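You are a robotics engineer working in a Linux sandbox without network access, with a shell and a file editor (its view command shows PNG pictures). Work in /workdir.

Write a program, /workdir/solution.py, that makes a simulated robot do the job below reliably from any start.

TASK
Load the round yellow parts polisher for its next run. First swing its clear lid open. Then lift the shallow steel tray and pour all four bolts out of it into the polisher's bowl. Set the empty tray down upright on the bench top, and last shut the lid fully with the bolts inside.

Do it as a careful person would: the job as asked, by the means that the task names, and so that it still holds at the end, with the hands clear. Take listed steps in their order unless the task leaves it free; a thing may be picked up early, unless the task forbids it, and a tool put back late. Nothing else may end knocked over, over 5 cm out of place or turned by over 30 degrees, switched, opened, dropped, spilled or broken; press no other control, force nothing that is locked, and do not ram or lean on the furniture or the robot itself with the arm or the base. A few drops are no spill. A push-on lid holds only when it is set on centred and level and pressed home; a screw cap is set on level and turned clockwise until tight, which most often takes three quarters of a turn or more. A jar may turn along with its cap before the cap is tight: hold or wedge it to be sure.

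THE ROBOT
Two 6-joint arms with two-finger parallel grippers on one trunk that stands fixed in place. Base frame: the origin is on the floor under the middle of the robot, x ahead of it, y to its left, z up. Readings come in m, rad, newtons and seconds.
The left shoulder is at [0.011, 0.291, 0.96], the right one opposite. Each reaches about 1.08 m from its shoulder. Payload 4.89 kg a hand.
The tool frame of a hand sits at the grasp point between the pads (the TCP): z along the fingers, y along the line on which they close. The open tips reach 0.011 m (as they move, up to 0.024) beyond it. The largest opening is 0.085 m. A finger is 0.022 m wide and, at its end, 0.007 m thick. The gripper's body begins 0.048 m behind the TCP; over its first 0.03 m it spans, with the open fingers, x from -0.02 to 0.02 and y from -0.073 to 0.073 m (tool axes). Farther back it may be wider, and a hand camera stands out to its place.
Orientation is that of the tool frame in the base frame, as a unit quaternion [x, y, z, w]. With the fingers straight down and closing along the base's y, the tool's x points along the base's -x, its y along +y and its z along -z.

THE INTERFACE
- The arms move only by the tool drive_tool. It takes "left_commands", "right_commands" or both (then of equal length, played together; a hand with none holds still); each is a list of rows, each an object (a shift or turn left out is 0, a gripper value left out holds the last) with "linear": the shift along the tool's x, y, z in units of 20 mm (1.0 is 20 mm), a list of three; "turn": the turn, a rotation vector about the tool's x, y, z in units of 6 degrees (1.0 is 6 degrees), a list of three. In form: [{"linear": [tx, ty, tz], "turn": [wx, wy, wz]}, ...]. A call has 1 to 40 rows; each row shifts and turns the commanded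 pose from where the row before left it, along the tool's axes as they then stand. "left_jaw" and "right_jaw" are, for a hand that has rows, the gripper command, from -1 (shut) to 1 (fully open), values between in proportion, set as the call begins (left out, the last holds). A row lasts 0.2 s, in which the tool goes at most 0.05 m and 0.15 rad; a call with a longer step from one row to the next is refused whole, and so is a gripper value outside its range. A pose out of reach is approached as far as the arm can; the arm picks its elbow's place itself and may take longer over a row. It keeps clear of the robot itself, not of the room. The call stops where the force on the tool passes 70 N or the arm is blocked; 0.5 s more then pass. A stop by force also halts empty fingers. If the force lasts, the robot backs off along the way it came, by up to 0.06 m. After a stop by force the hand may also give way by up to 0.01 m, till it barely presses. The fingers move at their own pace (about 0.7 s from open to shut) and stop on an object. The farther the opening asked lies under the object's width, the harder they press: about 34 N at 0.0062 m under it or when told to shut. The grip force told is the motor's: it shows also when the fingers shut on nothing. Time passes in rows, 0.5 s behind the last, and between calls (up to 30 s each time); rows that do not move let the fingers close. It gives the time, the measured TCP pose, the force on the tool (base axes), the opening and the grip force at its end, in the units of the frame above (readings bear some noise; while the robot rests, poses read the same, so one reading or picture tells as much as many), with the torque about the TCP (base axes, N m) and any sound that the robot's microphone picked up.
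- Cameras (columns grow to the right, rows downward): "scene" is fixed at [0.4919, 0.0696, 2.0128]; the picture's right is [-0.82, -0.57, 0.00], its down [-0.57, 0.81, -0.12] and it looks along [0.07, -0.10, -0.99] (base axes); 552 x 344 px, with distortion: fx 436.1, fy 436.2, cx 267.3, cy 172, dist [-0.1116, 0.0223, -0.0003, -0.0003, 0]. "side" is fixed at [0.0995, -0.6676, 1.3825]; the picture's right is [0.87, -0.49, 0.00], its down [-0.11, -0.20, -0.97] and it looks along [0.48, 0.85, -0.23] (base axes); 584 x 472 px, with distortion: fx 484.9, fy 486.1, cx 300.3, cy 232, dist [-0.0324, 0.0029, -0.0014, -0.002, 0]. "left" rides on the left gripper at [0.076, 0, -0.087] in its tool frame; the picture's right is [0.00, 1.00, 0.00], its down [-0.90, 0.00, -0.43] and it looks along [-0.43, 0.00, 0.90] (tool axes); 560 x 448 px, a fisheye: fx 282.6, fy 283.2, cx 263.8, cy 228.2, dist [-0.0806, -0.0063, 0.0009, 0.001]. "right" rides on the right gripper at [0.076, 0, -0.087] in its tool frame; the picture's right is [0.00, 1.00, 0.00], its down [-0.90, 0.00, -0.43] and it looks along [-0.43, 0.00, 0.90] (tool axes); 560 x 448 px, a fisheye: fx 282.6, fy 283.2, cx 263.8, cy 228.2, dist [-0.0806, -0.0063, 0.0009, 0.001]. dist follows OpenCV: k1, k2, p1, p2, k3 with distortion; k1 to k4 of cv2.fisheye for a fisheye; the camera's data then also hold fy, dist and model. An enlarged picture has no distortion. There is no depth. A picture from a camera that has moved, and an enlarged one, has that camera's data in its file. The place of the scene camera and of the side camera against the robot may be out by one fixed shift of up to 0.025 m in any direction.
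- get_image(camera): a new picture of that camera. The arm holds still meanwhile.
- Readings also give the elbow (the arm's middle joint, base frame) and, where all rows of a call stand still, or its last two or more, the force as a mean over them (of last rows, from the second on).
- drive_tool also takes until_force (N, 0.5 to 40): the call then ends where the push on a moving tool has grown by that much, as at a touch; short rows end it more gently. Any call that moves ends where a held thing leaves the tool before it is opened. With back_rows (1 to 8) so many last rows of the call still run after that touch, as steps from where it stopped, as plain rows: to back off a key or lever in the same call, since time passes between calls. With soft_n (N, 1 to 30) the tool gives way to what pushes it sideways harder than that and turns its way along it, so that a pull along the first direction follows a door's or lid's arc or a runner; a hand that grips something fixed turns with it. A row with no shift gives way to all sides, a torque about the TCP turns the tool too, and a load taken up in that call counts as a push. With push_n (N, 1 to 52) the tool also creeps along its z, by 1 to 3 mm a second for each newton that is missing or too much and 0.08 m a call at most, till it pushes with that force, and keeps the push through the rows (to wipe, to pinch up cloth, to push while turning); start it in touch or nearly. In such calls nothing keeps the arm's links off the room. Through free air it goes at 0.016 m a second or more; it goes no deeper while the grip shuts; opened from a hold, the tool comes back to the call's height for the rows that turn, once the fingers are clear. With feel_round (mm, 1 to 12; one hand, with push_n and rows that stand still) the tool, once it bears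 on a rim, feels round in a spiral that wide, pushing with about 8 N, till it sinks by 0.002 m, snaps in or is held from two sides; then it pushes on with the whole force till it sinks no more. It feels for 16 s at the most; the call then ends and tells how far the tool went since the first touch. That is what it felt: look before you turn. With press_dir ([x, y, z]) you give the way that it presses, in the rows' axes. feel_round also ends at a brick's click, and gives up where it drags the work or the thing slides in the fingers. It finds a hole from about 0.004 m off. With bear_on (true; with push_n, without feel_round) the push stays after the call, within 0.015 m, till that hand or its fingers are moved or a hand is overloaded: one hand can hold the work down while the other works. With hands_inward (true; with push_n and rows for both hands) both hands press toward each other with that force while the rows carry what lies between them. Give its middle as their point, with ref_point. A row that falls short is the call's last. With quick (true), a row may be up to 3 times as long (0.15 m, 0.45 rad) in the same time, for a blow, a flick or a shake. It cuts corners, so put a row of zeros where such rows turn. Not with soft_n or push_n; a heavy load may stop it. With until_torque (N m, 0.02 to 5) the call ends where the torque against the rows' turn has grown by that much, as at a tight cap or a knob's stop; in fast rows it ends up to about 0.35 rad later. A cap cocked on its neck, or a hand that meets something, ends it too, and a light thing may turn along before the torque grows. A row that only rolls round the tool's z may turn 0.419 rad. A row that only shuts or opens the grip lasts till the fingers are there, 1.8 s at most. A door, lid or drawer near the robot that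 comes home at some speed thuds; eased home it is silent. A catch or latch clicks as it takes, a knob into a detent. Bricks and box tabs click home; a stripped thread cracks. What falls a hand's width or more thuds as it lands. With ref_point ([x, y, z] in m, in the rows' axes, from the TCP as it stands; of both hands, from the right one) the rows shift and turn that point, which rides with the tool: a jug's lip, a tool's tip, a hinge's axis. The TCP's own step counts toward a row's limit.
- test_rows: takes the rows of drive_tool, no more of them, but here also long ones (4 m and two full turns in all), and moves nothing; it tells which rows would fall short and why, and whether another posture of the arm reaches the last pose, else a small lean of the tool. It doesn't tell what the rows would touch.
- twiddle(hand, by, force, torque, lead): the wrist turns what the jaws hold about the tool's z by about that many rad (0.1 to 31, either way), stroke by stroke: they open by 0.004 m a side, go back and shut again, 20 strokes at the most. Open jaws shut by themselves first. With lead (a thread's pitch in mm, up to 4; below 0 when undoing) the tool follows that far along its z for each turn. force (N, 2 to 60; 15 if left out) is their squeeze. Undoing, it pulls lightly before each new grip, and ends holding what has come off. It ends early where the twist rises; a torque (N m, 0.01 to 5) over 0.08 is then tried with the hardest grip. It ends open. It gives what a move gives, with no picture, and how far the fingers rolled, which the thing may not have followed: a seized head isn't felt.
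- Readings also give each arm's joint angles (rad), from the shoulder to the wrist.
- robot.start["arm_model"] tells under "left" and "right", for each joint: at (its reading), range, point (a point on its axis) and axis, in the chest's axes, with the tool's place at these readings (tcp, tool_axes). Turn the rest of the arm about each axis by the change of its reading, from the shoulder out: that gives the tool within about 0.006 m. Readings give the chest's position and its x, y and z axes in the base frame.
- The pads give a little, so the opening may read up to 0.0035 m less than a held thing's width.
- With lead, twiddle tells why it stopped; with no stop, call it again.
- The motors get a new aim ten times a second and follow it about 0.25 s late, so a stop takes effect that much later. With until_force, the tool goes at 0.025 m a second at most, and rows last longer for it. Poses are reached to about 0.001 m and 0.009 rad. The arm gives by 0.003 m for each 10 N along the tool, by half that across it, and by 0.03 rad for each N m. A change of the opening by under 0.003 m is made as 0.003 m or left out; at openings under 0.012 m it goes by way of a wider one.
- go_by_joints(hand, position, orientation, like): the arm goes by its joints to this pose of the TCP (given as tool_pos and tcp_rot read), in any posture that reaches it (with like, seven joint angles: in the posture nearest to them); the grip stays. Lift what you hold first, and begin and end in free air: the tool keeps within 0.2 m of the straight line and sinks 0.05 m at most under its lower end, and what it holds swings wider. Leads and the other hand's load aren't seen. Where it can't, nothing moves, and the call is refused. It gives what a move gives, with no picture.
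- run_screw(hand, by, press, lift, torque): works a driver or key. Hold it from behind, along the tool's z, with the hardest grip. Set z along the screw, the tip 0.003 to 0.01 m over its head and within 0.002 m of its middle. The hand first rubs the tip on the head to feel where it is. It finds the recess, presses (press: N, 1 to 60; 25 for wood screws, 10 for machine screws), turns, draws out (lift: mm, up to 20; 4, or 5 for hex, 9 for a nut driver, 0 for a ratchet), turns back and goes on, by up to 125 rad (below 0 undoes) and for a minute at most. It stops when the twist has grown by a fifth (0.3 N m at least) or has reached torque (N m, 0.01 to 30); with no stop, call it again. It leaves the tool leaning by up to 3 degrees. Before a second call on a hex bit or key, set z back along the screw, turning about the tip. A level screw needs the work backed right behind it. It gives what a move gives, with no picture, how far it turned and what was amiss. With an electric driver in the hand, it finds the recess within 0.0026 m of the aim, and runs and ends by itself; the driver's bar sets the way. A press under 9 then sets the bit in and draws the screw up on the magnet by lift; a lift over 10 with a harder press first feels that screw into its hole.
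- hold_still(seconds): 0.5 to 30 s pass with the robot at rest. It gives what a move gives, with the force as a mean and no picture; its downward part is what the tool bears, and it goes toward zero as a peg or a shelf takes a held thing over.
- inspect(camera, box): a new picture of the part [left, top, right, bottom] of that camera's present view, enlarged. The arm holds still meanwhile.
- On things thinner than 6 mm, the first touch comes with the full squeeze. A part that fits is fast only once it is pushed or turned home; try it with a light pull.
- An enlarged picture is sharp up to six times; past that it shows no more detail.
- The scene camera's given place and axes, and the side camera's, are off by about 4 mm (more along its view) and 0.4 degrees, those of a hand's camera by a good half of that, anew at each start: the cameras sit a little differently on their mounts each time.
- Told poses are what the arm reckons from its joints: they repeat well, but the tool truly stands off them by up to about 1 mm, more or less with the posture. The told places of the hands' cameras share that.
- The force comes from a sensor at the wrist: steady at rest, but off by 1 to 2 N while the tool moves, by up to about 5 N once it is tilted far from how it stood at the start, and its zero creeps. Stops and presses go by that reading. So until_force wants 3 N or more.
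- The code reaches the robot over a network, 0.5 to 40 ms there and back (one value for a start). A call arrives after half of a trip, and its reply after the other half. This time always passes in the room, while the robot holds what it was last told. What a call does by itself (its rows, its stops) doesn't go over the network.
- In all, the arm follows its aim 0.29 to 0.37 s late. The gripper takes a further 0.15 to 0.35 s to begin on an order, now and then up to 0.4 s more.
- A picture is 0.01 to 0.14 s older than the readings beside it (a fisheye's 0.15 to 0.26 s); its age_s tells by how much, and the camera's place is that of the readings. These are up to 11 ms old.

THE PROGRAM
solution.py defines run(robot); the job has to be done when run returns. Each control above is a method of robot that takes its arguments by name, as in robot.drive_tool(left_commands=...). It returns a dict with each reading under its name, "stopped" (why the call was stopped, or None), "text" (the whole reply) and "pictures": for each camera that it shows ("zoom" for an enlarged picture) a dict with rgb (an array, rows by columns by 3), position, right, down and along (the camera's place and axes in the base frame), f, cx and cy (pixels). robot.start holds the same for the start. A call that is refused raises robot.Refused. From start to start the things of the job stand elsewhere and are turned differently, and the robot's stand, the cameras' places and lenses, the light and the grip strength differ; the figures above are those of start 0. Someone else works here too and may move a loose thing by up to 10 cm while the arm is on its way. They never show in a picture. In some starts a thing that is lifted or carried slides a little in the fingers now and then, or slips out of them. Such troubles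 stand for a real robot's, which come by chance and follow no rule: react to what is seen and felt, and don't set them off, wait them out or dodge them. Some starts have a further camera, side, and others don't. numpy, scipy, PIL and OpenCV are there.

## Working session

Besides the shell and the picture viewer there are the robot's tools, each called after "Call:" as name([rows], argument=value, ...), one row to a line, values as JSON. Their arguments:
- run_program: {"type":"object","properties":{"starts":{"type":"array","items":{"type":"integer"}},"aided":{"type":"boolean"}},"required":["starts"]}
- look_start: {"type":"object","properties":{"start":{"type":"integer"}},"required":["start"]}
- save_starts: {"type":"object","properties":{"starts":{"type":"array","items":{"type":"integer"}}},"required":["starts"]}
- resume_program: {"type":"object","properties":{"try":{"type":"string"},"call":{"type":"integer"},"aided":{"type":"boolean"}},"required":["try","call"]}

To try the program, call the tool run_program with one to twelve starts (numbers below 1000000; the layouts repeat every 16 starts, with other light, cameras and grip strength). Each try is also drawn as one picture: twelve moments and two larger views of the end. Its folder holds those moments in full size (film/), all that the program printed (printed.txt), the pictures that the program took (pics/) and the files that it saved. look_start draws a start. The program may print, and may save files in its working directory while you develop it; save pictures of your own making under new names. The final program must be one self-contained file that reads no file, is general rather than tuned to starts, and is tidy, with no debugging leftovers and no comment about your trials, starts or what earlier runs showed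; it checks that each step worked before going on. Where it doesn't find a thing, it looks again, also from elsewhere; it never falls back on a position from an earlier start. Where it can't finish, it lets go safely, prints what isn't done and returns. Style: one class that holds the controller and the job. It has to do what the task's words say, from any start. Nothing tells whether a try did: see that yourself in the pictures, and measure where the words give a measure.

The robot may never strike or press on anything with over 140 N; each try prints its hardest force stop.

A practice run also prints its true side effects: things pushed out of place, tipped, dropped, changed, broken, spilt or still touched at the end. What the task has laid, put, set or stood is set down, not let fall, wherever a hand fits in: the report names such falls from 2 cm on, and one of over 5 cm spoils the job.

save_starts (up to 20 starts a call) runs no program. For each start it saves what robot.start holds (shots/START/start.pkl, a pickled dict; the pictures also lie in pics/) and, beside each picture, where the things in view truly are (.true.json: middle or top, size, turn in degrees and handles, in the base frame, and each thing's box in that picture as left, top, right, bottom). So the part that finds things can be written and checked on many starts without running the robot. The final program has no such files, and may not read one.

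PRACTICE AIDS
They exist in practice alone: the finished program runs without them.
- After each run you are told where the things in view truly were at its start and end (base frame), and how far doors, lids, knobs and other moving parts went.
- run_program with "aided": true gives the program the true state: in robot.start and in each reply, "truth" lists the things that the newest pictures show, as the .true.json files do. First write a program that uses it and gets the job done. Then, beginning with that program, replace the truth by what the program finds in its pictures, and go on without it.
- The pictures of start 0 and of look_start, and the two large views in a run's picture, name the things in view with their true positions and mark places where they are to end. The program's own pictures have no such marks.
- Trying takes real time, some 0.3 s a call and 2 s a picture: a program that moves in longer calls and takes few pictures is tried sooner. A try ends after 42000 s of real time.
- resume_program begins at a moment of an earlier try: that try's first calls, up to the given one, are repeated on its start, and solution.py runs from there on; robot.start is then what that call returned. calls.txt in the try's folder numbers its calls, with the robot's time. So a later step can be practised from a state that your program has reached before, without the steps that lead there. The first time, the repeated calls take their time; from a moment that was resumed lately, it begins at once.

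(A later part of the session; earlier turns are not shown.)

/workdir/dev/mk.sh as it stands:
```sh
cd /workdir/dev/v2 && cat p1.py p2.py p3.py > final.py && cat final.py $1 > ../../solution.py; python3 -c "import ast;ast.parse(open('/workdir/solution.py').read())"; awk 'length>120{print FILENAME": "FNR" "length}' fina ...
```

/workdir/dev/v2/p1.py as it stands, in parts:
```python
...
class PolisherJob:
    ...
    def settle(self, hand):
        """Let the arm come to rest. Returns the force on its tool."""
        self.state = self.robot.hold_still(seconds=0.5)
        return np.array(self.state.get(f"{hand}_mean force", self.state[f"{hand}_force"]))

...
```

```bash
cd /workdir; for s in 33 27; do echo "### $s"; grep -E " (fit|sunk|plan|NUT|FAKE|askew|pinch|line_up|put_down|pour) " runs/015_start$s/log.txt | cut -c1-130; done
```

```text
### 33
54.2 FAKE SURVEY
54.2 plan [0.5023 0.0048 0.9255] -176 right 180.0 -1 40.0 45.0 (45.0, 120.0)
67.5 line_up False
81.0 plan [0.4912 0.0751 0.9252] 170 right 180.0 -1 40.0 45.0 (45.0, 120.0)
95.0 line_up True
106.4 fit 9 [ 0.7707 -0.4183  1.4581] [0.141  0.0312 0.0997] 0.78 True
106.4   sunk 0.0 loaded True z over home None
109.0 pinch True
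109.0 askew False
109.0 NUT [0.5242 0.1897 0.9012] [ 0.0055  0.1179 -0.0356]
126.3 put_down False
135.6 plan [0.5063 0.1432 0.9276] 170 left 270.0 1 40.0 60.0 (45.0, 150.0)
150.4 line_up True
161.3 fit 13 [-5.1108  1.5766  7.7924] [ 0.9084 -7.2364  0.4648] 0.79 True
161.3   sunk 0.0 loaded True z over home 7.8
163.9 pinch True
163.9 askew True
171.5 fit 14 [ 2.2243  0.2444 -4.6154] [ 0.1041 -1.2173  0.0404] 0.85 True
171.5   sunk 4.6 loaded True z over home -1.1
176.9 put_down True
183.4 plan [0.4909 0.0689 0.926 ] 169 right 180.0 -1 40.0 45.0 (45.0, 120.0)
200.6 line_up True
212.2 fit 18 [ 0.3576 -0.2117  1.5616] [-0.3258 -0.0321  0.1198] 0.78 True
212.2   sunk 0.0 loaded True z over home -0.0
214.8 pinch True
214.8 askew False
224.6 fit 19 [ 0.0898  0.9506 -0.8522] [-0.2115  0.1462  0.063 ] 0.78 True
224.6   sunk 0.9 loaded True z over home 168.2
240.7 fit 20 [ 7.4774 -0.4394 -6.2974] [-0.015  -1.1256 -0.2791] 0.73 True
240.7   sunk 7.1 loaded False z over home 184.4
249.1 pour True
256.5 fit 21 [ 2.5274  0.1191 -6.0546] [-0.0064 -0.4388  0.1205] 0.76 True
256.5   sunk 13.2 loaded False z over home -0.2
262.0 put_down True
### 27
53.4 FAKE SURVEY
53.4 plan [0.546  0.027  0.9261] -170 left 180.0 1 40.0 45.0 (45.0, 150.0)
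65.0 line_up False
77.5 plan [0.5369 0.0979 0.9243] 176 left 180.0 1 40.0 45.0 (45.0, 150.0)
93.5 line_up True
103.8 fit 9 [-1.7929  1.7351 -2.1792] [ 0.4315 -0.3122  0.2015] 0.76 True
103.8   sunk 0.0 loaded True z over home None
106.3 pinch True
106.3 askew False
106.3 NUT [0.4634 0.2413 0.9007] [-0.0848  0.1341 -0.0368]
122.6 put_down False
134.4 plan [0.5431 0.1946 0.9275] 175 right 180.0 -1 40.0 60.0 (60.0, 120.0)
152.0 line_up True
162.2 fit 13 [-0.3134 -2.11   -2.4762] [-0.6631  2.8557 -0.5363] 0.77 True
162.2   sunk 0.0 loaded True z over home 10.7
164.6 pinch True
164.6 askew True
171.9 fit 14 [ 6.3358 -0.4206 -1.9379] [-0.8619  1.1847  0.046 ] 0.75 True
171.9   sunk 1.9 loaded True z over home 4.2
177.0 put_down True
187.6 plan [0.5412 0.1055 0.925 ] 177 left 180.0 1 40.0 45.0 (45.0, 150.0)
204.5 line_up True
215.3 fit 18 [-0.466  -0.3042  1.8939] [-0.0037  0.5003  0.213 ] 0.77 True
215.3   sunk 0.0 loaded True z over home -0.4
217.8 pinch True
217.8 askew False
227.4 fit 19 [  1.697   -1.3453 -16.5574] [-0.2186  1.292   0.1814] 0.79 True
227.4   sunk 16.6 loaded True z over home 151.4
227.4 pour False
236.3 fit 20 [0.3753 1.291  0.4838] [-0.2356  0.2028  0.1297] 0.75 True
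236.3   sunk 16.1 loaded True z over home -4.5
241.3 put_down True
252.8 plan [0.5389 0.1002 0.9256] 176 right 180.0 -1 40.0 60.0 (60.0, 120.0)
270.4 line_up True
281.2 fit 24 [ 2.967  -2.8029 -0.8173] [-1.1622 -0.6347 -0.6178] 0.72 True
281.2   sunk 0.0 loaded True z over home 0.9
283.7 pinch True
283.7 askew False
293.4 fit 25 [ 2.6617 -0.0861 -3.2108] [-1.1938  0.1518 -0.2092] 0.81 True
293.4   sunk 3.2 loaded True z over home 164.7
309.5 fit 26 [ 7.7414 -0.4314 -5.3866] [-1.1483 -0.5838  0.2887] 0.79 True
309.5   sunk 8.6 loaded False z over home 191.9
317.2 pour True
320.7 fit 27 [ 5.3812 -0.4157 -1.9665] [-1.2966  0.3619 -0.402 ] 0.77 True
320.7   sunk 10.6 loaded False z over home -0.5
325.7 put_down True
```

```bash
cd /workdir; grep -h settle runs/01[45]*/log.txt | grep -c False; cd dev/v2; python3 - <<'EOF'
s=open('p1.py').read()
s=s.replace('''np.array(self.state.get(f"{hand}_mean force", self.state[f"{hand}_force"]))''','''np.array(self.state[f"{hand}_mean force"])''')
open('p1.py','w').write(s)
EOF
sh ../mk.sh; cd /workdir; python3 - <<'EOF'
import ast,re
src=open('solution.py').read(); t=ast.parse(src)
cls=[n for n in t.body if isinstance(n,ast.ClassDef)]; print(len(cls))
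for f in cls[0].body:
    if isinstance(f,ast.FunctionDef) and f.name not in('__init__',) and len(re.findall(r'\.'+f.name+r'\b',src))==0: print('unused method',f.name)
for n in t.body:
    if isinstance(n,ast.Assign):
        for x in ast.walk(n):
            if isinstance(x,ast.Name) and isinstance(x.ctx,ast.Store) and len(re.findall(r'\b'+x.id+r'\b',src))<2: print('unused const',x.id)
for f in ast.walk(t):
    if isinstance(f,ast.FunctionDef):
        st={x.id for x in ast.walk(f) if isinstance(x,ast.Name) and isinstance(x.ctx,ast.Store)}|{a.arg for a in f.args.args}
        ld={x.id for x in ast.walk(f) if isinstance(x,ast.Name) and isinstance(x.ctx,ast.Load)}
        u=st-ld-{'_'}
        if u: print(f.name,u)
EOF
grep -n "open(\|pickle\|debug\|truth" solution.py; wc solution.py
```

```text
0
1013 final.py
1
 1013  6536 56644 solution.py
```

Call:
run_program(starts=[37,38,39,40,41,42,43,44,45,46,47,48])

```text
start 37: the program ran to its end; ended at 293 s after 115 calls; force stops 0; side effects: none; picture: runs/016_start37/film.png
truly, at the start (base frame, m): polisher lid middle [0.711, -0.02, 1.049], turned to -0.0 degrees (shut 0.0, open 95.0); steel parts tray middle [0.477, 0.0, 0.912], turned 24.0 degrees; polisher bowl top [0.72, -0.02, 0.984], turned -90.0 degrees; cover bolt middle [0.431, -0.044, 0.907], turned 114.0 degrees; cover bolt middle [0.451, -0.035, 0.907], turned 120.0 degrees; cover bolt middle [0.471, -0.027, 0.907], turned 114.0 degrees; cover bolt middle [0.491, -0.018, 0.907], turned 120.0 degrees; wash bench top top [0.625, 0.4, 0.9], turned -90.0 degrees
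truly, at the end (base frame, m): polisher lid middle [0.711, -0.02, 1.049], turned to -0.0 degrees (shut 0.0, open 95.0); steel parts tray middle [0.464, -0.001, 0.912], turned 24.0 degrees; polisher bowl top [0.72, -0.02, 0.984], turned -90.0 degrees; cover bolt middle [0.686, -0.086, 0.994], turned -169.0 degrees; cover bolt middle [0.669, -0.071, 0.99], turned -96.0 degrees; cover bolt middle [0.673, -0.087, 0.988], turned 164.0 degrees; cover bolt middle [0.657, -0.06, 0.991], turned 174.0 degrees; wash bench top top [0.625, 0.4, 0.9], turned -90.0 degrees
truly, parts that move: polisher lid turns from 0 (shut) to 95 (open) degrees: -0 at the start, -0 to 93.3 on the way, -0 at the end; polisher switch turns from -12 (shut) to 12 (open) degrees: -12 at the start, -12 to -11.9 on the way, -12 at the end; polisher disc turns from 0 (shut) to 360 (open) degrees: -0 at the start, -0 to -0 on the way, -0 at the end; ultrasonic start key slides from 0 (shut) to 4 (open) mm: -0 at the start, -0 to -0 on the way, -0 at the end; eight millimetre o-rings drawer slides from 0 (shut) to 115 (open) mm: 0 at the start, 0 to 0 on the way, 0 at the end; eighteen millimetre o-rings drawer slides from 0 (shut) to 115 (open) mm: -0 at the start, -0 to -0 on the way, -0 at the end; twenty millimetre oil seals drawer slides from 0 (shut) to 115 (open) mm: 0 at the start, 0 to 0 on the way, 0 at the end
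The tray isn't standing flat yet; taking it anew.
The grip on the tray didn't take; trying again.
Done.

start 38: the program ran to its end; ended at 201 s after 72 calls; force stops 0; side effects: none; picture: runs/016_start38/film.png
truly, at the start (base frame, m): polisher lid middle [0.761, 0.03, 1.049], turned to -0.0 degrees (shut 0.0, open 95.0); steel parts tray middle [0.529, -0.103, 0.912], turned -25.0 degrees; polisher bowl top [0.77, 0.03, 0.984], turned -90.0 degrees; cover bolt middle [0.465, -0.097, 0.907], turned 65.0 degrees; cover bolt middle [0.485, -0.107, 0.907], turned 71.0 degrees; cover bolt middle [0.505, -0.116, 0.907], turned 65.0 degrees; cover bolt middle [0.525, -0.126, 0.907], turned 71.0 degrees; wash bench top top [0.675, 0.45, 0.9], turned -90.0 degrees
truly, at the end (base frame, m): polisher lid middle [0.761, 0.03, 1.049], turned to -0.0 degrees (shut 0.0, open 95.0); steel parts tray middle [0.54, -0.096, 0.912], turned -25.0 degrees; polisher bowl top [0.77, 0.03, 0.984], turned -90.0 degrees; cover bolt middle [0.687, 0.003, 1.004], turned 11.0 degrees; cover bolt middle [0.828, 0.029, 0.988], turned 13.0 degrees; cover bolt middle [0.715, 0.015, 0.988], turned -66.0 degrees; cover bolt middle [0.733, 0.006, 0.989], turned -55.0 degrees; wash bench top top [0.675, 0.45, 0.9], turned -90.0 degrees
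truly, parts that move: polisher lid turns from 0 (shut) to 95 (open) degrees: -0 at the start, -0 to 93.3 on the way, -0 at the end; polisher switch turns from -12 (shut) to 12 (open) degrees: -12 at the start, -12 to -12 on the way, -12 at the end; polisher disc turns from 0 (shut) to 360 (open) degrees: -0 at the start, -0 to 0.1 on the way, 0.1 at the end; ultrasonic start key slides from 0 (shut) to 4 (open) mm: -0 at the start, -0 to -0 on the way, -0 at the end; eight millimetre o-rings drawer slides from 0 (shut) to 115 (open) mm: 0 at the start, 0 to 0 on the way, 0 at the end; eighteen millimetre o-rings drawer slides from 0 (shut) to 115 (open) mm: -0 at the start, -0 to -0 on the way, -0 at the end; twenty millimetre oil seals drawer slides from 0 (shut) to 115 (open) mm: 0 at the start, 0 to 0 on the way, 0 at the end
Done.

start 39: the program ran to its end; ended at 60 s after 17 calls; force stops 0; side effects: none; picture: runs/016_start39/film.png
truly, at the start (base frame, m): polisher lid middle [0.811, 0.08, 1.049], turned to -0.0 degrees (shut 0.0, open 95.0); steel parts tray middle [0.59, -0.067, 0.912], turned -94.0 degrees; cover bolt middle [0.572, -0.006, 0.907], turned -4.0 degrees; cover bolt middle [0.571, -0.028, 0.907], turned 2.0 degrees; cover bolt middle [0.569, -0.05, 0.907], turned -4.0 degrees; cover bolt middle [0.568, -0.072, 0.907], turned 2.0 degrees; wash bench top top [0.725, 0.5, 0.9], turned -90.0 degrees
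truly, at the end (base frame, m): polisher lid middle [0.937, 0.08, 1.171], turned to 95.0 degrees (shut 0.0, open 95.0); steel parts tray middle [0.59, -0.067, 0.912], turned -94.0 degrees; polisher bowl top [0.82, 0.08, 0.984], turned -90.0 degrees; cover bolt middle [0.572, -0.006, 0.907], turned -4.0 degrees; cover bolt middle [0.571, -0.028, 0.907], turned 2.0 degrees; cover bolt middle [0.569, -0.05, 0.907], turned -4.0 degrees; cover bolt middle [0.568, -0.072, 0.907], turned 2.0 degrees; wash bench top top [0.725, 0.5, 0.9], turned -90.0 degrees
truly, parts that move: polisher lid turns from 0 (shut) to 95 (open) degrees: -0 at the start, -0 to 95 on the way, 95 at the end; polisher switch turns from -12 (shut) to 12 (open) degrees: -12 at the start, -12 to -12 on the way, -12 at the end; polisher disc turns from 0 (shut) to 360 (open) degrees: -0 at the start, -0 to -0 on the way, -0 at the end; ultrasonic start key slides from 0 (shut) to 4 (open) mm: -0 at the start, -0 to -0 on the way, -0 at the end; eight millimetre o-rings drawer slides from 0 (shut) to 115 (open) mm: 0 at the start, 0 to 0 on the way, 0 at the end
Stopped: there is no way to take the tray and pour it.
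Not done, or not seen to be done: pour all the bolts into the bowl; set the tray down; shut the lid.

start 40: the program ran to its end; ended at 195 s after 69 calls; force stops 0; side effects: none; picture: runs/016_start40/film.png
truly, at the start (base frame, m): polisher lid middle [0.711, 0.03, 1.049], turned to -0.0 degrees (shut 0.0, open 95.0); steel parts tray middle [0.449, -0.037, 0.912], turned 129.0 degrees; polisher bowl top [0.72, 0.03, 0.984], turned -90.0 degrees; cover bolt middle [0.504, -0.07, 0.907], turned -141.0 degrees; cover bolt middle [0.49, -0.053, 0.907], turned -135.0 degrees; cover bolt middle [0.476, -0.036, 0.907], turned -141.0 degrees; cover bolt middle [0.462, -0.018, 0.907], turned -135.0 degrees; wash bench top top [0.625, 0.45, 0.9], turned -90.0 degrees
truly, at the end (base frame, m): polisher lid middle [0.711, 0.03, 1.049], turned to -0.0 degrees (shut 0.0, open 95.0); steel parts tray middle [0.482, -0.028, 0.912], turned 129.0 degrees; polisher bowl top [0.72, 0.03, 0.984], turned -90.0 degrees; cover bolt middle [0.729, -0.044, 0.988], turned 176.0 degrees; cover bolt middle [0.697, 0.005, 0.988], turned -116.0 degrees; cover bolt middle [0.727, -0.013, 0.989], turned -42.0 degrees; cover bolt middle [0.73, 0.067, 0.987], turned 87.0 degrees; wash bench top top [0.625, 0.45, 0.9], turned -90.0 degrees
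truly, parts that move: polisher lid turns from 0 (shut) to 95 (open) degrees: -0 at the start, -0 to 94.3 on the way, -0 at the end; polisher switch turns from -12 (shut) to 12 (open) degrees: -12 at the start, -12 to -12 on the way, -12 at the end; polisher disc turns from 0 (shut) to 360 (open) degrees: -0 at the start, -0 to -0 on the way, 0 at the end; ultrasonic start key slides from 0 (shut) to 4 (open) mm: -0 at the start, -0 to -0 on the way, -0 at the end; eight millimetre o-rings drawer slides from 0 (shut) to 115 (open) mm: 0 at the start, 0 to 0 on the way, 0 at the end; eighteen millimetre o-rings drawer slides from 0 (shut) to 115 (open) mm: -0 at the start, -0 to -0 on the way, -0 at the end
Done.

start 41: the program ran to its end; ended at 201 s after 72 calls; force stops 0; side effects: none; picture: runs/016_start41/film.png
truly, at the start (base frame, m): polisher lid middle [0.761, 0.03, 1.049], turned to -0.0 degrees (shut 0.0, open 95.0); steel parts tray middle [0.495, -0.114, 0.912], turned 83.0 degrees; polisher bowl top [0.77, 0.03, 0.984], turned -90.0 degrees; cover bolt middle [0.51, -0.176, 0.907], turned 173.0 degrees; cover bolt middle [0.512, -0.154, 0.907], turned 179.0 degrees; cover bolt middle [0.515, -0.133, 0.907], turned 173.0 degrees; cover bolt middle [0.517, -0.111, 0.907], turned 179.0 degrees; wash bench top top [0.675, 0.45, 0.9], turned -90.0 degrees
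truly, at the end (base frame, m): polisher lid middle [0.761, 0.03, 1.049], turned to -0.0 degrees (shut 0.0, open 95.0); steel parts tray middle [0.529, -0.099, 0.912], turned 84.0 degrees; polisher bowl top [0.77, 0.03, 0.984], turned -90.0 degrees; cover bolt middle [0.767, -0.025, 0.988], turned -86.0 degrees; cover bolt middle [0.8, 0.062, 0.988], turned 141.0 degrees; cover bolt middle [0.749, 0.012, 0.987], turned -53.0 degrees; cover bolt middle [0.845, 0.032, 0.987], turned -44.0 degrees; wash bench top top [0.675, 0.45, 0.9], turned -90.0 degrees
truly, parts that move: polisher lid turns from 0 (shut) to 95 (open) degrees: -0 at the start, -0 to 94.5 on the way, -0 at the end; polisher switch turns from -12 (shut) to 12 (open) degrees: -12 at the start, -12 to -12 on the way, -12 at the end; polisher disc turns from 0 (shut) to 360 (open) degrees: -0 at the start, -0 to -0 on the way, -0 at the end; ultrasonic start key slides from 0 (shut) to 4 (open) mm: -0 at the start, -0 to -0 on the way, -0 at the end; eight millimetre o-rings drawer slides from 0 (shut) to 115 (open) mm: 0 at the start, 0 to 0 on the way, 0 at the end; eighteen millimetre o-rings drawer slides from 0 (shut) to 115 (open) mm: -0 at the start, -0 to -0 on the way, -0 at the end; twenty millimetre oil seals drawer slides from 0 (shut) to 115 (open) mm: 0 at the start, 0 to 0 on the way, 0 at the end; ten millimetre sump rings drawer slides from 0 (shut) to 115 (open) mm: 0 at the start, 0 to 0 on the way, 0 at the end
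Done.

start 42: the program ran to its end; ended at 197 s after 69 calls; force stops 0; side effects: none; picture: runs/016_start42/film.png
truly, at the start (base frame, m): polisher lid middle [0.811, 0.03, 1.049], turned to -0.0 degrees (shut 0.0, open 95.0); steel parts tray middle [0.536, -0.091, 0.912], turned 151.0 degrees; polisher bowl top [0.82, 0.03, 0.984], turned -90.0 degrees; cover bolt middle [0.599, -0.101, 0.907], turned -119.0 degrees; cover bolt middle [0.58, -0.09, 0.907], turned -113.0 degrees; cover bolt middle [0.561, -0.08, 0.907], turned -119.0 degrees; cover bolt middle [0.541, -0.069, 0.907], turned -113.0 degrees; wash bench top top [0.725, 0.45, 0.9], turned -90.0 degrees
truly, at the end (base frame, m): polisher lid middle [0.811, 0.03, 1.049], turned to -0.0 degrees (shut 0.0, open 95.0); steel parts tray middle [0.57, -0.075, 0.912], turned 151.0 degrees; polisher bowl top [0.82, 0.03, 0.984], turned -90.0 degrees; cover bolt middle [0.823, -0.039, 0.988], turned 56.0 degrees; cover bolt middle [0.793, 0.074, 0.988], turned -111.0 degrees; cover bolt middle [0.811, 0.004, 0.989], turned -150.0 degrees; cover bolt middle [0.76, 0.051, 0.988], turned 78.0 degrees; wash bench top top [0.725, 0.45, 0.9], turned -90.0 degrees
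truly, parts that move: polisher lid turns from 0 (shut) to 95 (open) degrees: -0 at the start, -0 to 94.8 on the way, -0 at the end; polisher switch turns from -12 (shut) to 12 (open) degrees: -12 at the start, -12 to -12 on the way, -12 at the end; polisher disc turns from 0 (shut) to 360 (open) degrees: -0 at the start, -0 to -0 on the way, -0 at the end; ultrasonic start key slides from 0 (shut) to 4 (open) mm: -0 at the start, -0 to -0 on the way, -0 at the end; eight millimetre o-rings drawer slides from 0 (shut) to 115 (open) mm: 0 at the start, 0 to 0 on the way, 0 at the end; eighteen millimetre o-rings drawer slides from 0 (shut) to 115 (open) mm: -0 at the start, -0 to -0 on the way, -0 at the end
Done.

start 43: the program ran to its end; ended at 244 s after 94 calls; force stops 0; side effects: none; picture: runs/016_start43/film.png
truly, at the start (base frame, m): polisher lid middle [0.761, 0.08, 1.049], turned to -0.0 degrees (shut 0.0, open 95.0); steel parts tray middle [0.536, 0.098, 0.912], turned 175.0 degrees; polisher bowl top [0.77, 0.08, 0.984], turned -90.0 degrees; cover bolt middle [0.598, 0.114, 0.907], turned -95.0 degrees; cover bolt middle [0.576, 0.116, 0.907], turned -89.0 degrees; cover bolt middle [0.554, 0.118, 0.907], turned -95.0 degrees; cover bolt middle [0.532, 0.12, 0.907], turned -89.0 degrees; wash bench top top [0.675, 0.5, 0.9], turned -90.0 degrees
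truly, at the end (base frame, m): polisher lid middle [0.761, 0.08, 1.049], turned to -0.0 degrees (shut 0.0, open 95.0); steel parts tray middle [0.534, 0.098, 0.912], turned 175.0 degrees; polisher bowl top [0.77, 0.08, 0.984], turned -90.0 degrees; cover bolt middle [0.75, 0.047, 0.988], turned 18.0 degrees; cover bolt middle [0.732, 0.07, 0.989], turned -12.0 degrees; cover bolt middle [0.733, 0.032, 0.987], turned 28.0 degrees; cover bolt middle [0.726, 0.096, 0.989], turned 53.0 degrees; wash bench top top [0.675, 0.5, 0.9], turned -90.0 degrees
truly, parts that move: polisher lid turns from 0 (shut) to 95 (open) degrees: -0 at the start, -0 to 92.7 on the way, -0 at the end; polisher switch turns from -12 (shut) to 12 (open) degrees: -12 at the start, -12 to -12 on the way, -12 at the end; polisher disc turns from 0 (shut) to 360 (open) degrees: -0 at the start, -0 to -0 on the way, -0 at the end; ultrasonic start key slides from 0 (shut) to 4 (open) mm: -0 at the start, -0 to -0 on the way, -0 at the end; eight millimetre o-rings drawer slides from 0 (shut) to 115 (open) mm: 0 at the start, 0 to 0 on the way, 0 at the end; eighteen millimetre o-rings drawer slides from 0 (shut) to 115 (open) mm: -0 at the start, -0 to -0 on the way, -0 at the end; twenty millimetre oil seals drawer slides from 0 (shut) to 115 (open) mm: 0 at the start, 0 to 0 on the way, 0 at the end
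The tray slipped out of the fingers.
The tray isn't empty yet; taking it anew.
Done.

start 44: the program ran to its end; ended at 191 s after 67 calls; force stops 0; side effects: none; picture: runs/016_start44/film.png
truly, at the start (base frame, m): polisher lid middle [0.761, 0.08, 1.049], turned to -0.0 degrees (shut 0.0, open 95.0); steel parts tray middle [0.506, -0.094, 0.912], turned 9.0 degrees; polisher bowl top [0.77, 0.08, 0.984], turned -90.0 degrees; cover bolt middle [0.45, -0.126, 0.907], turned 99.0 degrees; cover bolt middle [0.472, -0.122, 0.907], turned 105.0 degrees; cover bolt middle [0.494, -0.118, 0.907], turned 99.0 degrees; cover bolt middle [0.516, -0.115, 0.907], turned 105.0 degrees; wash bench top top [0.675, 0.5, 0.9], turned -90.0 degrees
truly, at the end (base frame, m): polisher lid middle [0.761, 0.08, 1.049], turned to -0.0 degrees (shut 0.0, open 95.0); steel parts tray middle [0.54, -0.07, 0.912], turned 10.0 degrees; cover bolt middle [0.742, 0.13, 0.988], turned 43.0 degrees; cover bolt middle [0.708, 0.054, 0.988], turned 90.0 degrees; cover bolt middle [0.759, 0.119, 0.988], turned 1.0 degrees; cover bolt middle [0.744, 0.085, 0.988], turned 101.0 degrees; wash bench top top [0.675, 0.5, 0.9], turned -90.0 degrees
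truly, parts that move: polisher lid turns from 0 (shut) to 95 (open) degrees: -0 at the start, -0 to 93.2 on the way, -0 at the end; polisher switch turns from -12 (shut) to 12 (open) degrees: -12 at the start, -12 to -12 on the way, -12 at the end; polisher disc turns from 0 (shut) to 360 (open) degrees: -0 at the start, -0 to -0 on the way, -0 at the end; ultrasonic start key slides from 0 (shut) to 4 (open) mm: -0 at the start, -0 to -0 on the way, -0 at the end; eight millimetre o-rings drawer slides from 0 (shut) to 115 (open) mm: 0 at the start, 0 to 0 on the way, 0 at the end; eighteen millimetre o-rings drawer slides from 0 (shut) to 115 (open) mm: -0 at the start, -0 to -0 on the way, -0 at the end; twenty millimetre oil seals drawer slides from 0 (shut) to 115 (open) mm: 0 at the start, 0 to 0 on the way, 0 at the end; ten millimetre sump rings drawer slides from 0 (shut) to 115 (open) mm: 0 at the start, 0 to 0 on the way, 0 at the end
Done.

start 45: the program ran to its end; ended at 190 s after 67 calls; force stops 0; side effects: none; picture: runs/016_start45/film.png
truly, at the start (base frame, m): polisher lid middle [0.761, 0.03, 1.049], turned to -0.0 degrees (shut 0.0, open 95.0); steel parts tray middle [0.518, -0.108, 0.912], turned 23.0 degrees; cover bolt middle [0.472, -0.152, 0.907], turned 113.0 degrees; cover bolt middle [0.492, -0.143, 0.907], turned 119.0 degrees; cover bolt middle [0.512, -0.135, 0.907], turned 113.0 degrees; cover bolt middle [0.532, -0.126, 0.907], turned 119.0 degrees; wash bench top top [0.675, 0.45, 0.9], turned -90.0 degrees
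truly, at the end (base frame, m): polisher lid middle [0.761, 0.03, 1.049], turned to -0.0 degrees (shut 0.0, open 95.0); steel parts tray middle [0.563, -0.087, 0.912], turned 24.0 degrees; polisher bowl top [0.77, 0.03, 0.984], turned -90.0 degrees; cover bolt middle [0.804, 0.033, 0.988], turned -25.0 degrees; cover bolt middle [0.738, 0.008, 0.988], turned -92.0 degrees; cover bolt middle [0.759, 0.021, 0.988], turned -38.0 degrees; cover bolt middle [0.75, 0.015, 0.994], turned -158.0 degrees; wash bench top top [0.675, 0.45, 0.9], turned -90.0 degrees
truly, parts that move: polisher lid turns from 0 (shut) to 95 (open) degrees: -0 at the start, -0 to 93.4 on the way, -0 at the end; polisher switch turns from -12 (shut) to 12 (open) degrees: -12 at the start, -12 to -12 on the way, -12 at the end; polisher disc turns from 0 (shut) to 360 (open) degrees: -0 at the start, -0 to -0 on the way, -0 at the end; ultrasonic start key slides from 0 (shut) to 4 (open) mm: -0 at the start, -0 to -0 on the way, -0 at the end; eight millimetre o-rings drawer slides from 0 (shut) to 115 (open) mm: 0 at the start, 0 to 0 on the way, 0 at the end; eighteen millimetre o-rings drawer slides from 0 (shut) to 115 (open) mm: -0 at the start, -0 to -0 on the way, -0 at the end; twenty millimetre oil seals drawer slides from 0 (shut) to 115 (open) mm: 0 at the start, 0 to 0 on the way, 0 at the end; ten millimetre sump rings drawer slides from 0 (shut) to 115 (open) mm: 0 at the start, 0 to 0 on the way, 0 at the end
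Done.

start 46: the program ran to its end; ended at 190 s after 67 calls; force stops 0; side effects: none; picture: runs/016_start46/film.png
truly, at the start (base frame, m): polisher lid middle [0.711, 0.08, 1.049], turned to -0.0 degrees (shut 0.0, open 95.0); steel parts tray middle [0.489, -0.024, 0.912], turned -159.0 degrees; polisher bowl top [0.72, 0.08, 0.984], turned -90.0 degrees; cover bolt middle [0.537, 0.018, 0.907], turned -69.0 degrees; cover bolt middle [0.517, 0.01, 0.907], turned -63.0 degrees; cover bolt middle [0.496, 0.002, 0.907], turned -69.0 degrees; cover bolt middle [0.475, -0.006, 0.907], turned -63.0 degrees; wash bench top top [0.625, 0.5, 0.9], turned -90.0 degrees
truly, at the end (base frame, m): polisher lid middle [0.711, 0.08, 1.049], turned to -0.0 degrees (shut 0.0, open 95.0); steel parts tray middle [0.488, -0.022, 0.912], turned -159.0 degrees; cover bolt middle [0.713, 0.069, 0.989], turned -37.0 degrees; cover bolt middle [0.66, 0.067, 0.988], turned -29.0 degrees; cover bolt middle [0.727, 0.05, 0.988], turned 145.0 degrees; cover bolt middle [0.796, 0.083, 0.987], turned -85.0 degrees; wash bench top top [0.625, 0.5, 0.9], turned -90.0 degrees
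truly, parts that move: polisher lid turns from 0 (shut) to 95 (open) degrees: -0 at the start, -0 to 93.4 on the way, -0 at the end; polisher switch turns from -12 (shut) to 12 (open) degrees: -12 at the start, -12 to -12 on the way, -12 at the end; polisher disc turns from 0 (shut) to 360 (open) degrees: -0 at the start, -0 to -0 on the way, -0 at the end; ultrasonic start key slides from 0 (shut) to 4 (open) mm: -0 at the start, -0 to -0 on the way, -0 at the end; eight millimetre o-rings drawer slides from 0 (shut) to 115 (open) mm: 0 at the start, 0 to 0 on the way, 0 at the end; eighteen millimetre o-rings drawer slides from 0 (shut) to 115 (open) mm: -0 at the start, -0 to -0 on the way, -0 at the end; twenty millimetre oil seals drawer slides from 0 (shut) to 115 (open) mm: 0 at the start, 0 to 0 on the way, 0 at the end; ten millimetre sump rings drawer slides from 0 (shut) to 115 (open) mm: 0 at the start, 0 to 0 on the way, 0 at the end
Done.

start 47: the program ran to its end; ended at 199 s after 69 calls; force stops 0; side effects: none; picture: runs/016_start47/film.png
truly, at the start (base frame, m): polisher lid middle [0.711, 0.08, 1.049], turned to -0.0 degrees (shut 0.0, open 95.0); steel parts tray middle [0.46, -0.033, 0.912], turned 152.0 degrees; polisher bowl top [0.72, 0.08, 0.984], turned -90.0 degrees; cover bolt middle [0.523, -0.042, 0.907], turned -118.0 degrees; cover bolt middle [0.504, -0.031, 0.907], turned -112.0 degrees; cover bolt middle [0.484, -0.021, 0.907], turned -118.0 degrees; cover bolt middle [0.465, -0.011, 0.907], turned -112.0 degrees; wash bench top top [0.625, 0.5, 0.9], turned -90.0 degrees
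truly, at the end (base frame, m): polisher lid middle [0.711, 0.08, 1.049], turned to -0.0 degrees (shut 0.0, open 95.0); steel parts tray middle [0.488, -0.02, 0.912], turned 152.0 degrees; cover bolt middle [0.753, 0.088, 0.989], turned -149.0 degrees; cover bolt middle [0.765, 0.069, 0.989], turned -152.0 degrees; cover bolt middle [0.743, 0.093, 0.991], turned 110.0 degrees; cover bolt middle [0.709, 0.101, 0.988], turned -140.0 degrees; wash bench top top [0.625, 0.5, 0.9], turned -90.0 degrees
truly, parts that move: polisher lid turns from 0 (shut) to 95 (open) degrees: -0 at the start, -0 to 95 on the way, -0 at the end; polisher switch turns from -12 (shut) to 12 (open) degrees: -12 at the start, -12 to -12 on the way, -12 at the end; polisher disc turns from 0 (shut) to 360 (open) degrees: -0 at the start, -0 to -0 on the way, 0 at the end; ultrasonic start key slides from 0 (shut) to 4 (open) mm: -0 at the start, -0 to -0 on the way, -0 at the end; eight millimetre o-rings drawer slides from 0 (shut) to 115 (open) mm: 0 at the start, 0 to 0 on the way, 0 at the end
Done.

start 48: the program ran to its end; ended at 196 s after 69 calls; force stops 0; side effects: none; picture: runs/016_start48/film.png
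truly, at the start (base frame, m): polisher lid middle [0.711, 0.03, 1.049], turned to -0.0 degrees (shut 0.0, open 95.0); steel parts tray middle [0.474, -0.035, 0.912], turned 117.0 degrees; polisher bowl top [0.72, 0.03, 0.984], turned -90.0 degrees; cover bolt middle [0.521, -0.078, 0.907], turned -153.0 degrees; cover bolt middle [0.511, -0.059, 0.907], turned -147.0 degrees; cover bolt middle [0.501, -0.039, 0.907], turned -153.0 degrees; cover bolt middle [0.491, -0.02, 0.907], turned -147.0 degrees; wash bench top top [0.625, 0.45, 0.9], turned -90.0 degrees
truly, at the end (base frame, m): polisher lid middle [0.711, 0.03, 1.049], turned to -0.0 degrees (shut 0.0, open 95.0); steel parts tray middle [0.501, -0.024, 0.912], turned 117.0 degrees; cover bolt middle [0.71, 0.0, 0.987], turned -51.0 degrees; cover bolt middle [0.688, 0.038, 0.988], turned -144.0 degrees; cover bolt middle [0.652, 0.001, 0.988], turned -73.0 degrees; cover bolt middle [0.683, 0.041, 0.991], turned 146.0 degrees; wash bench top top [0.625, 0.45, 0.9], turned -90.0 degrees
truly, parts that move: polisher lid turns from 0 (shut) to 95 (open) degrees: -0 at the start, -0 to 94.6 on the way, -0 at the end; polisher switch turns from -12 (shut) to 12 (open) degrees: -12 at the start, -12 to -12 on the way, -12 at the end; polisher disc turns from 0 (shut) to 360 (open) degrees: -0 at the start, -0 to -0 on the way, 0 at the end; ultrasonic start key slides from 0 (shut) to 4 (open) mm: -0 at the start, -0 to -0 on the way, -0 at the end; eight millimetre o-rings drawer slides from 0 (shut) to 115 (open) mm: 0 at the start, 0 to 0 on the way, 0 at the end; eighteen millimetre o-rings drawer slides from 0 (shut) to 115 (open) mm: -0 at the start, -0 to -0 on the way, -0 at the end
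Done.
```

```bash
cd /workdir; sh dev/mk.sh dbg.py; sed -n 28,60p runs/016_start37/calls.txt | tr '\n' ';'; ls runs/016_start37/film
```

```text
1013 final.py
28 83.7 s hold_still;29 86.2 s drive_tool;30 87.2 s hold_still;31 87.2 s get_image;32 88.8 s drive_tool;33 89.8 s hold_still;34 94.5 s drive_tool;35 97.8 s drive_tool;36 98.8 s hold_still;37 98.9 s get_image;38 106.8 s drive_tool;39 113.9 s drive_tool;40 115.0 s hold_still;41 115.0 s get_image;42 123.8 s drive_tool;43 125.1 s drive_tool;44 126.1 s hold_still;45 126.1 s get_image;46 129.0 s drive_tool;47 130.5 s drive_tool;48 131.8 s drive_tool;49 140.1 s drive_tool;50 141.1 s hold_still;51 141.2 s get_image;52 151.4 s drive_tool;53 152.4 s hold_still;54 152.4 s get_image;55 155.2 s drive_tool;56 156.3 s hold_still;57 156.3 s get_image;58 158.5 s drive_tool;59 159.5 s hold_still;60 159.6 s get_image;00_0s.png
01_22s.png
02_47s.png
03_66s.png
04_84s.png
05_107s.png
06_124s.png
07_151s.png
08_190s.png
09_224s.png
10_250s.png
11_293s.png
```

Call:
run_program(starts=[37,39])

```text
start 37: the program ran to its end; ended at 209 s after 73 calls; force stops 0; side effects: none; picture: runs/017_start37/film.png
truly, at the start (base frame, m): polisher lid middle [0.711, -0.02, 1.049], turned to -0.0 degrees (shut 0.0, open 95.0); steel parts tray middle [0.477, 0.0, 0.912], turned 24.0 degrees; polisher bowl top [0.72, -0.02, 0.984], turned -90.0 degrees; cover bolt middle [0.431, -0.044, 0.907], turned 114.0 degrees; cover bolt middle [0.451, -0.035, 0.907], turned 120.0 degrees; cover bolt middle [0.471, -0.027, 0.907], turned 114.0 degrees; cover bolt middle [0.491, -0.018, 0.907], turned 120.0 degrees; wash bench top top [0.625, 0.4, 0.9], turned -90.0 degrees
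truly, at the end (base frame, m): polisher lid middle [0.711, -0.02, 1.049], turned to -0.0 degrees (shut 0.0, open 95.0); steel parts tray middle [0.478, 0.004, 0.912], turned 22.0 degrees; polisher bowl top [0.72, -0.02, 0.984], turned -90.0 degrees; cover bolt middle [0.717, -0.044, 0.992], turned -109.0 degrees; cover bolt middle [0.712, -0.03, 0.988], turned 143.0 degrees; cover bolt middle [0.693, -0.064, 0.987], turned 55.0 degrees; cover bolt middle [0.706, -0.035, 0.994], turned 167.0 degrees; wash bench top top [0.625, 0.4, 0.9], turned -90.0 degrees
truly, parts that move: polisher lid turns from 0 (shut) to 95 (open) degrees: -0 at the start, -0 to 93.2 on the way, -0 at the end; polisher switch turns from -12 (shut) to 12 (open) degrees: -12 at the start, -12 to -12 on the way, -12 at the end; polisher disc turns from 0 (shut) to 360 (open) degrees: -0 at the start, -0 to -0 on the way, -0 at the end; ultrasonic start key slides from 0 (shut) to 4 (open) mm: -0 at the start, -0 to -0 on the way, -0 at the end; eight millimetre o-rings drawer slides from 0 (shut) to 115 (open) mm: 0 at the start, 0 to 0 on the way, 0 at the end; eighteen millimetre o-rings drawer slides from 0 (shut) to 115 (open) mm: -0 at the start, -0 to -0 on the way, -0 at the end; twenty millimetre oil seals drawer slides from 0 (shut) to 115 (open) mm: 0 at the start, 0 to 0 on the way, 0 at the end
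Done.

start 39: the program ran to its end; ended at 60 s after 17 calls; force stops 0; side effects: none; picture: runs/017_start39/film.png
truly, at the start (base frame, m): polisher lid middle [0.811, 0.08, 1.049], turned to -0.0 degrees (shut 0.0, open 95.0); steel parts tray middle [0.59, -0.067, 0.912], turned -94.0 degrees; cover bolt middle [0.572, -0.006, 0.907], turned -4.0 degrees; cover bolt middle [0.571, -0.028, 0.907], turned 2.0 degrees; cover bolt middle [0.569, -0.05, 0.907], turned -4.0 degrees; cover bolt middle [0.568, -0.072, 0.907], turned 2.0 degrees; wash bench top top [0.725, 0.5, 0.9], turned -90.0 degrees
truly, at the end (base frame, m): polisher lid middle [0.937, 0.08, 1.171], turned to 95.0 degrees (shut 0.0, open 95.0); steel parts tray middle [0.59, -0.067, 0.912], turned -94.0 degrees; polisher bowl top [0.82, 0.08, 0.984], turned -90.0 degrees; cover bolt middle [0.572, -0.006, 0.907], turned -4.0 degrees; cover bolt middle [0.571, -0.028, 0.907], turned 2.0 degrees; cover bolt middle [0.569, -0.05, 0.907], turned -4.0 degrees; cover bolt middle [0.568, -0.072, 0.907], turned 2.0 degrees; wash bench top top [0.725, 0.5, 0.9], turned -90.0 degrees
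truly, parts that move: polisher lid turns from 0 (shut) to 95 (open) degrees: -0 at the start, -0 to 95 on the way, 95 at the end; polisher switch turns from -12 (shut) to 12 (open) degrees: -12 at the start, -12 to -12 on the way, -12 at the end; polisher disc turns from 0 (shut) to 360 (open) degrees: -0 at the start, -0 to -0 on the way, -0 at the end; ultrasonic start key slides from 0 (shut) to 4 (open) mm: -0 at the start, -0 to -0 on the way, -0 at the end; eight millimetre o-rings drawer slides from 0 (shut) to 115 (open) mm: 0 at the start, 0 to 0 on the way, 0 at the end
Stopped: there is no way to take the tray and pour it.
Not done, or not seen to be done: pour all the bolts into the bowl; set the tray down; shut the lid.
```

View /workdir/runs/016_start37/film.png

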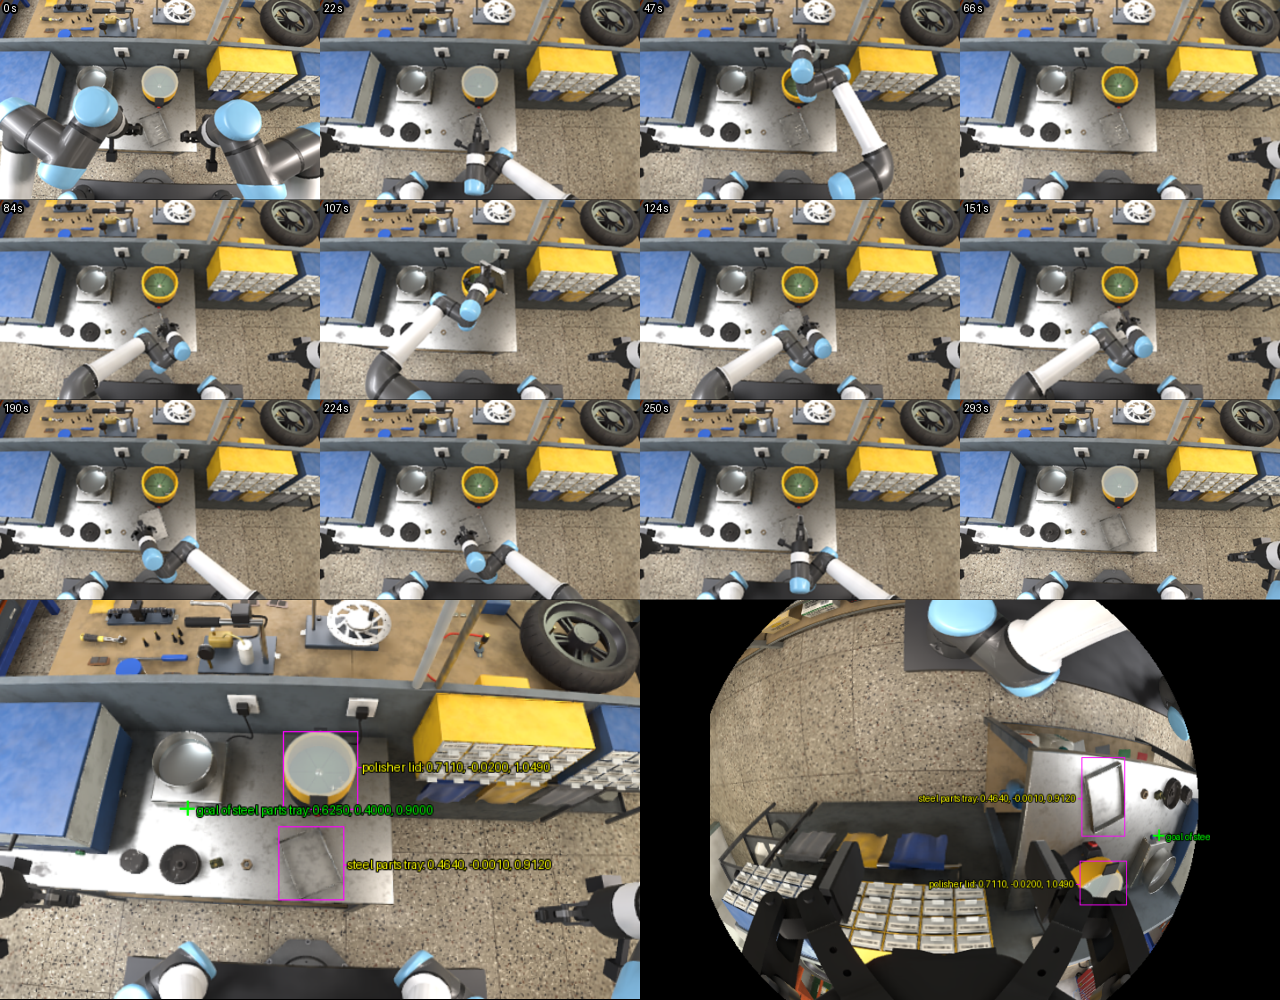

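```bash
cd /workdir; ls runs/016_start37/pics/*png | xargs -n1 basename | tr '\n' ' '; python3 - <<'EOF'
import cv2,numpy as np,glob
fs=sorted(glob.glob('/workdir/runs/016_start37/pics/*png'))[4:]
ims=[cv2.imread(f) for f in fs[7:13]]
for i,f in zip(ims,fs[7:13]): cv2.putText(i,f[-14:],(2,14),0,.5,(255,0,255))
cv2.imwrite('/workdir/pics/m.png',np.vstack([np.hstack(ims[:3]),np.hstack(ims[3:6])]))
EOF
grep -E " (fit|sunk|plan|askew|pinch|line_up|put_down|pour) " runs/017_start37/log.txt | cut -c1-130
```

```text
000_left.png 000_right.png 000_scene.png 000_side.png 005_left.png 011_right.png 020_right.png 024_right.png 030_left.png 033_left.png 042_left.png 050_left.png 056_left.png 061_left.png 069_left.png 073_left.png 076_left.png 080_left.png 088_left.png 093_right.png 096_right.png 099_right.png 107_right.png 114_right.png 123_right.png 126_right.png 130_right.png 143_right.png 60.9 plan [ 0.476  -0.0025  0.9216] 24 left 0.0 1 40.0 60.0 (75.0, 150.0)
76.5 line_up True
87.5 fit 7 [-0.1456  1.079   1.8427] [-0.3879  0.5516 -0.0444] 0.82 True
87.5   sunk 0.0 loaded True z over home None
90.1 pinch True
90.1 askew False
99.1 fit 8 [ 0.2937 -1.4395 -0.6893] [-0.2932 -1.3179 -0.186 ] 0.84 True
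99.1   sunk 0.7 loaded True z over home 163.2
115.3 fit 9 [-1.4636 -0.8038 -0.3045] [0.3396 0.0678 0.0173] 0.84 True
115.3   sunk 1.0 loaded False z over home 188.7
124.1 pour True
127.5 fit 10 [ 0.5541 -0.2005 -5.2346] [ 0.0949  0.4103 -0.1351] 0.82 True
127.5   sunk 6.2 loaded False z over home 0.4
132.9 put_down True
```

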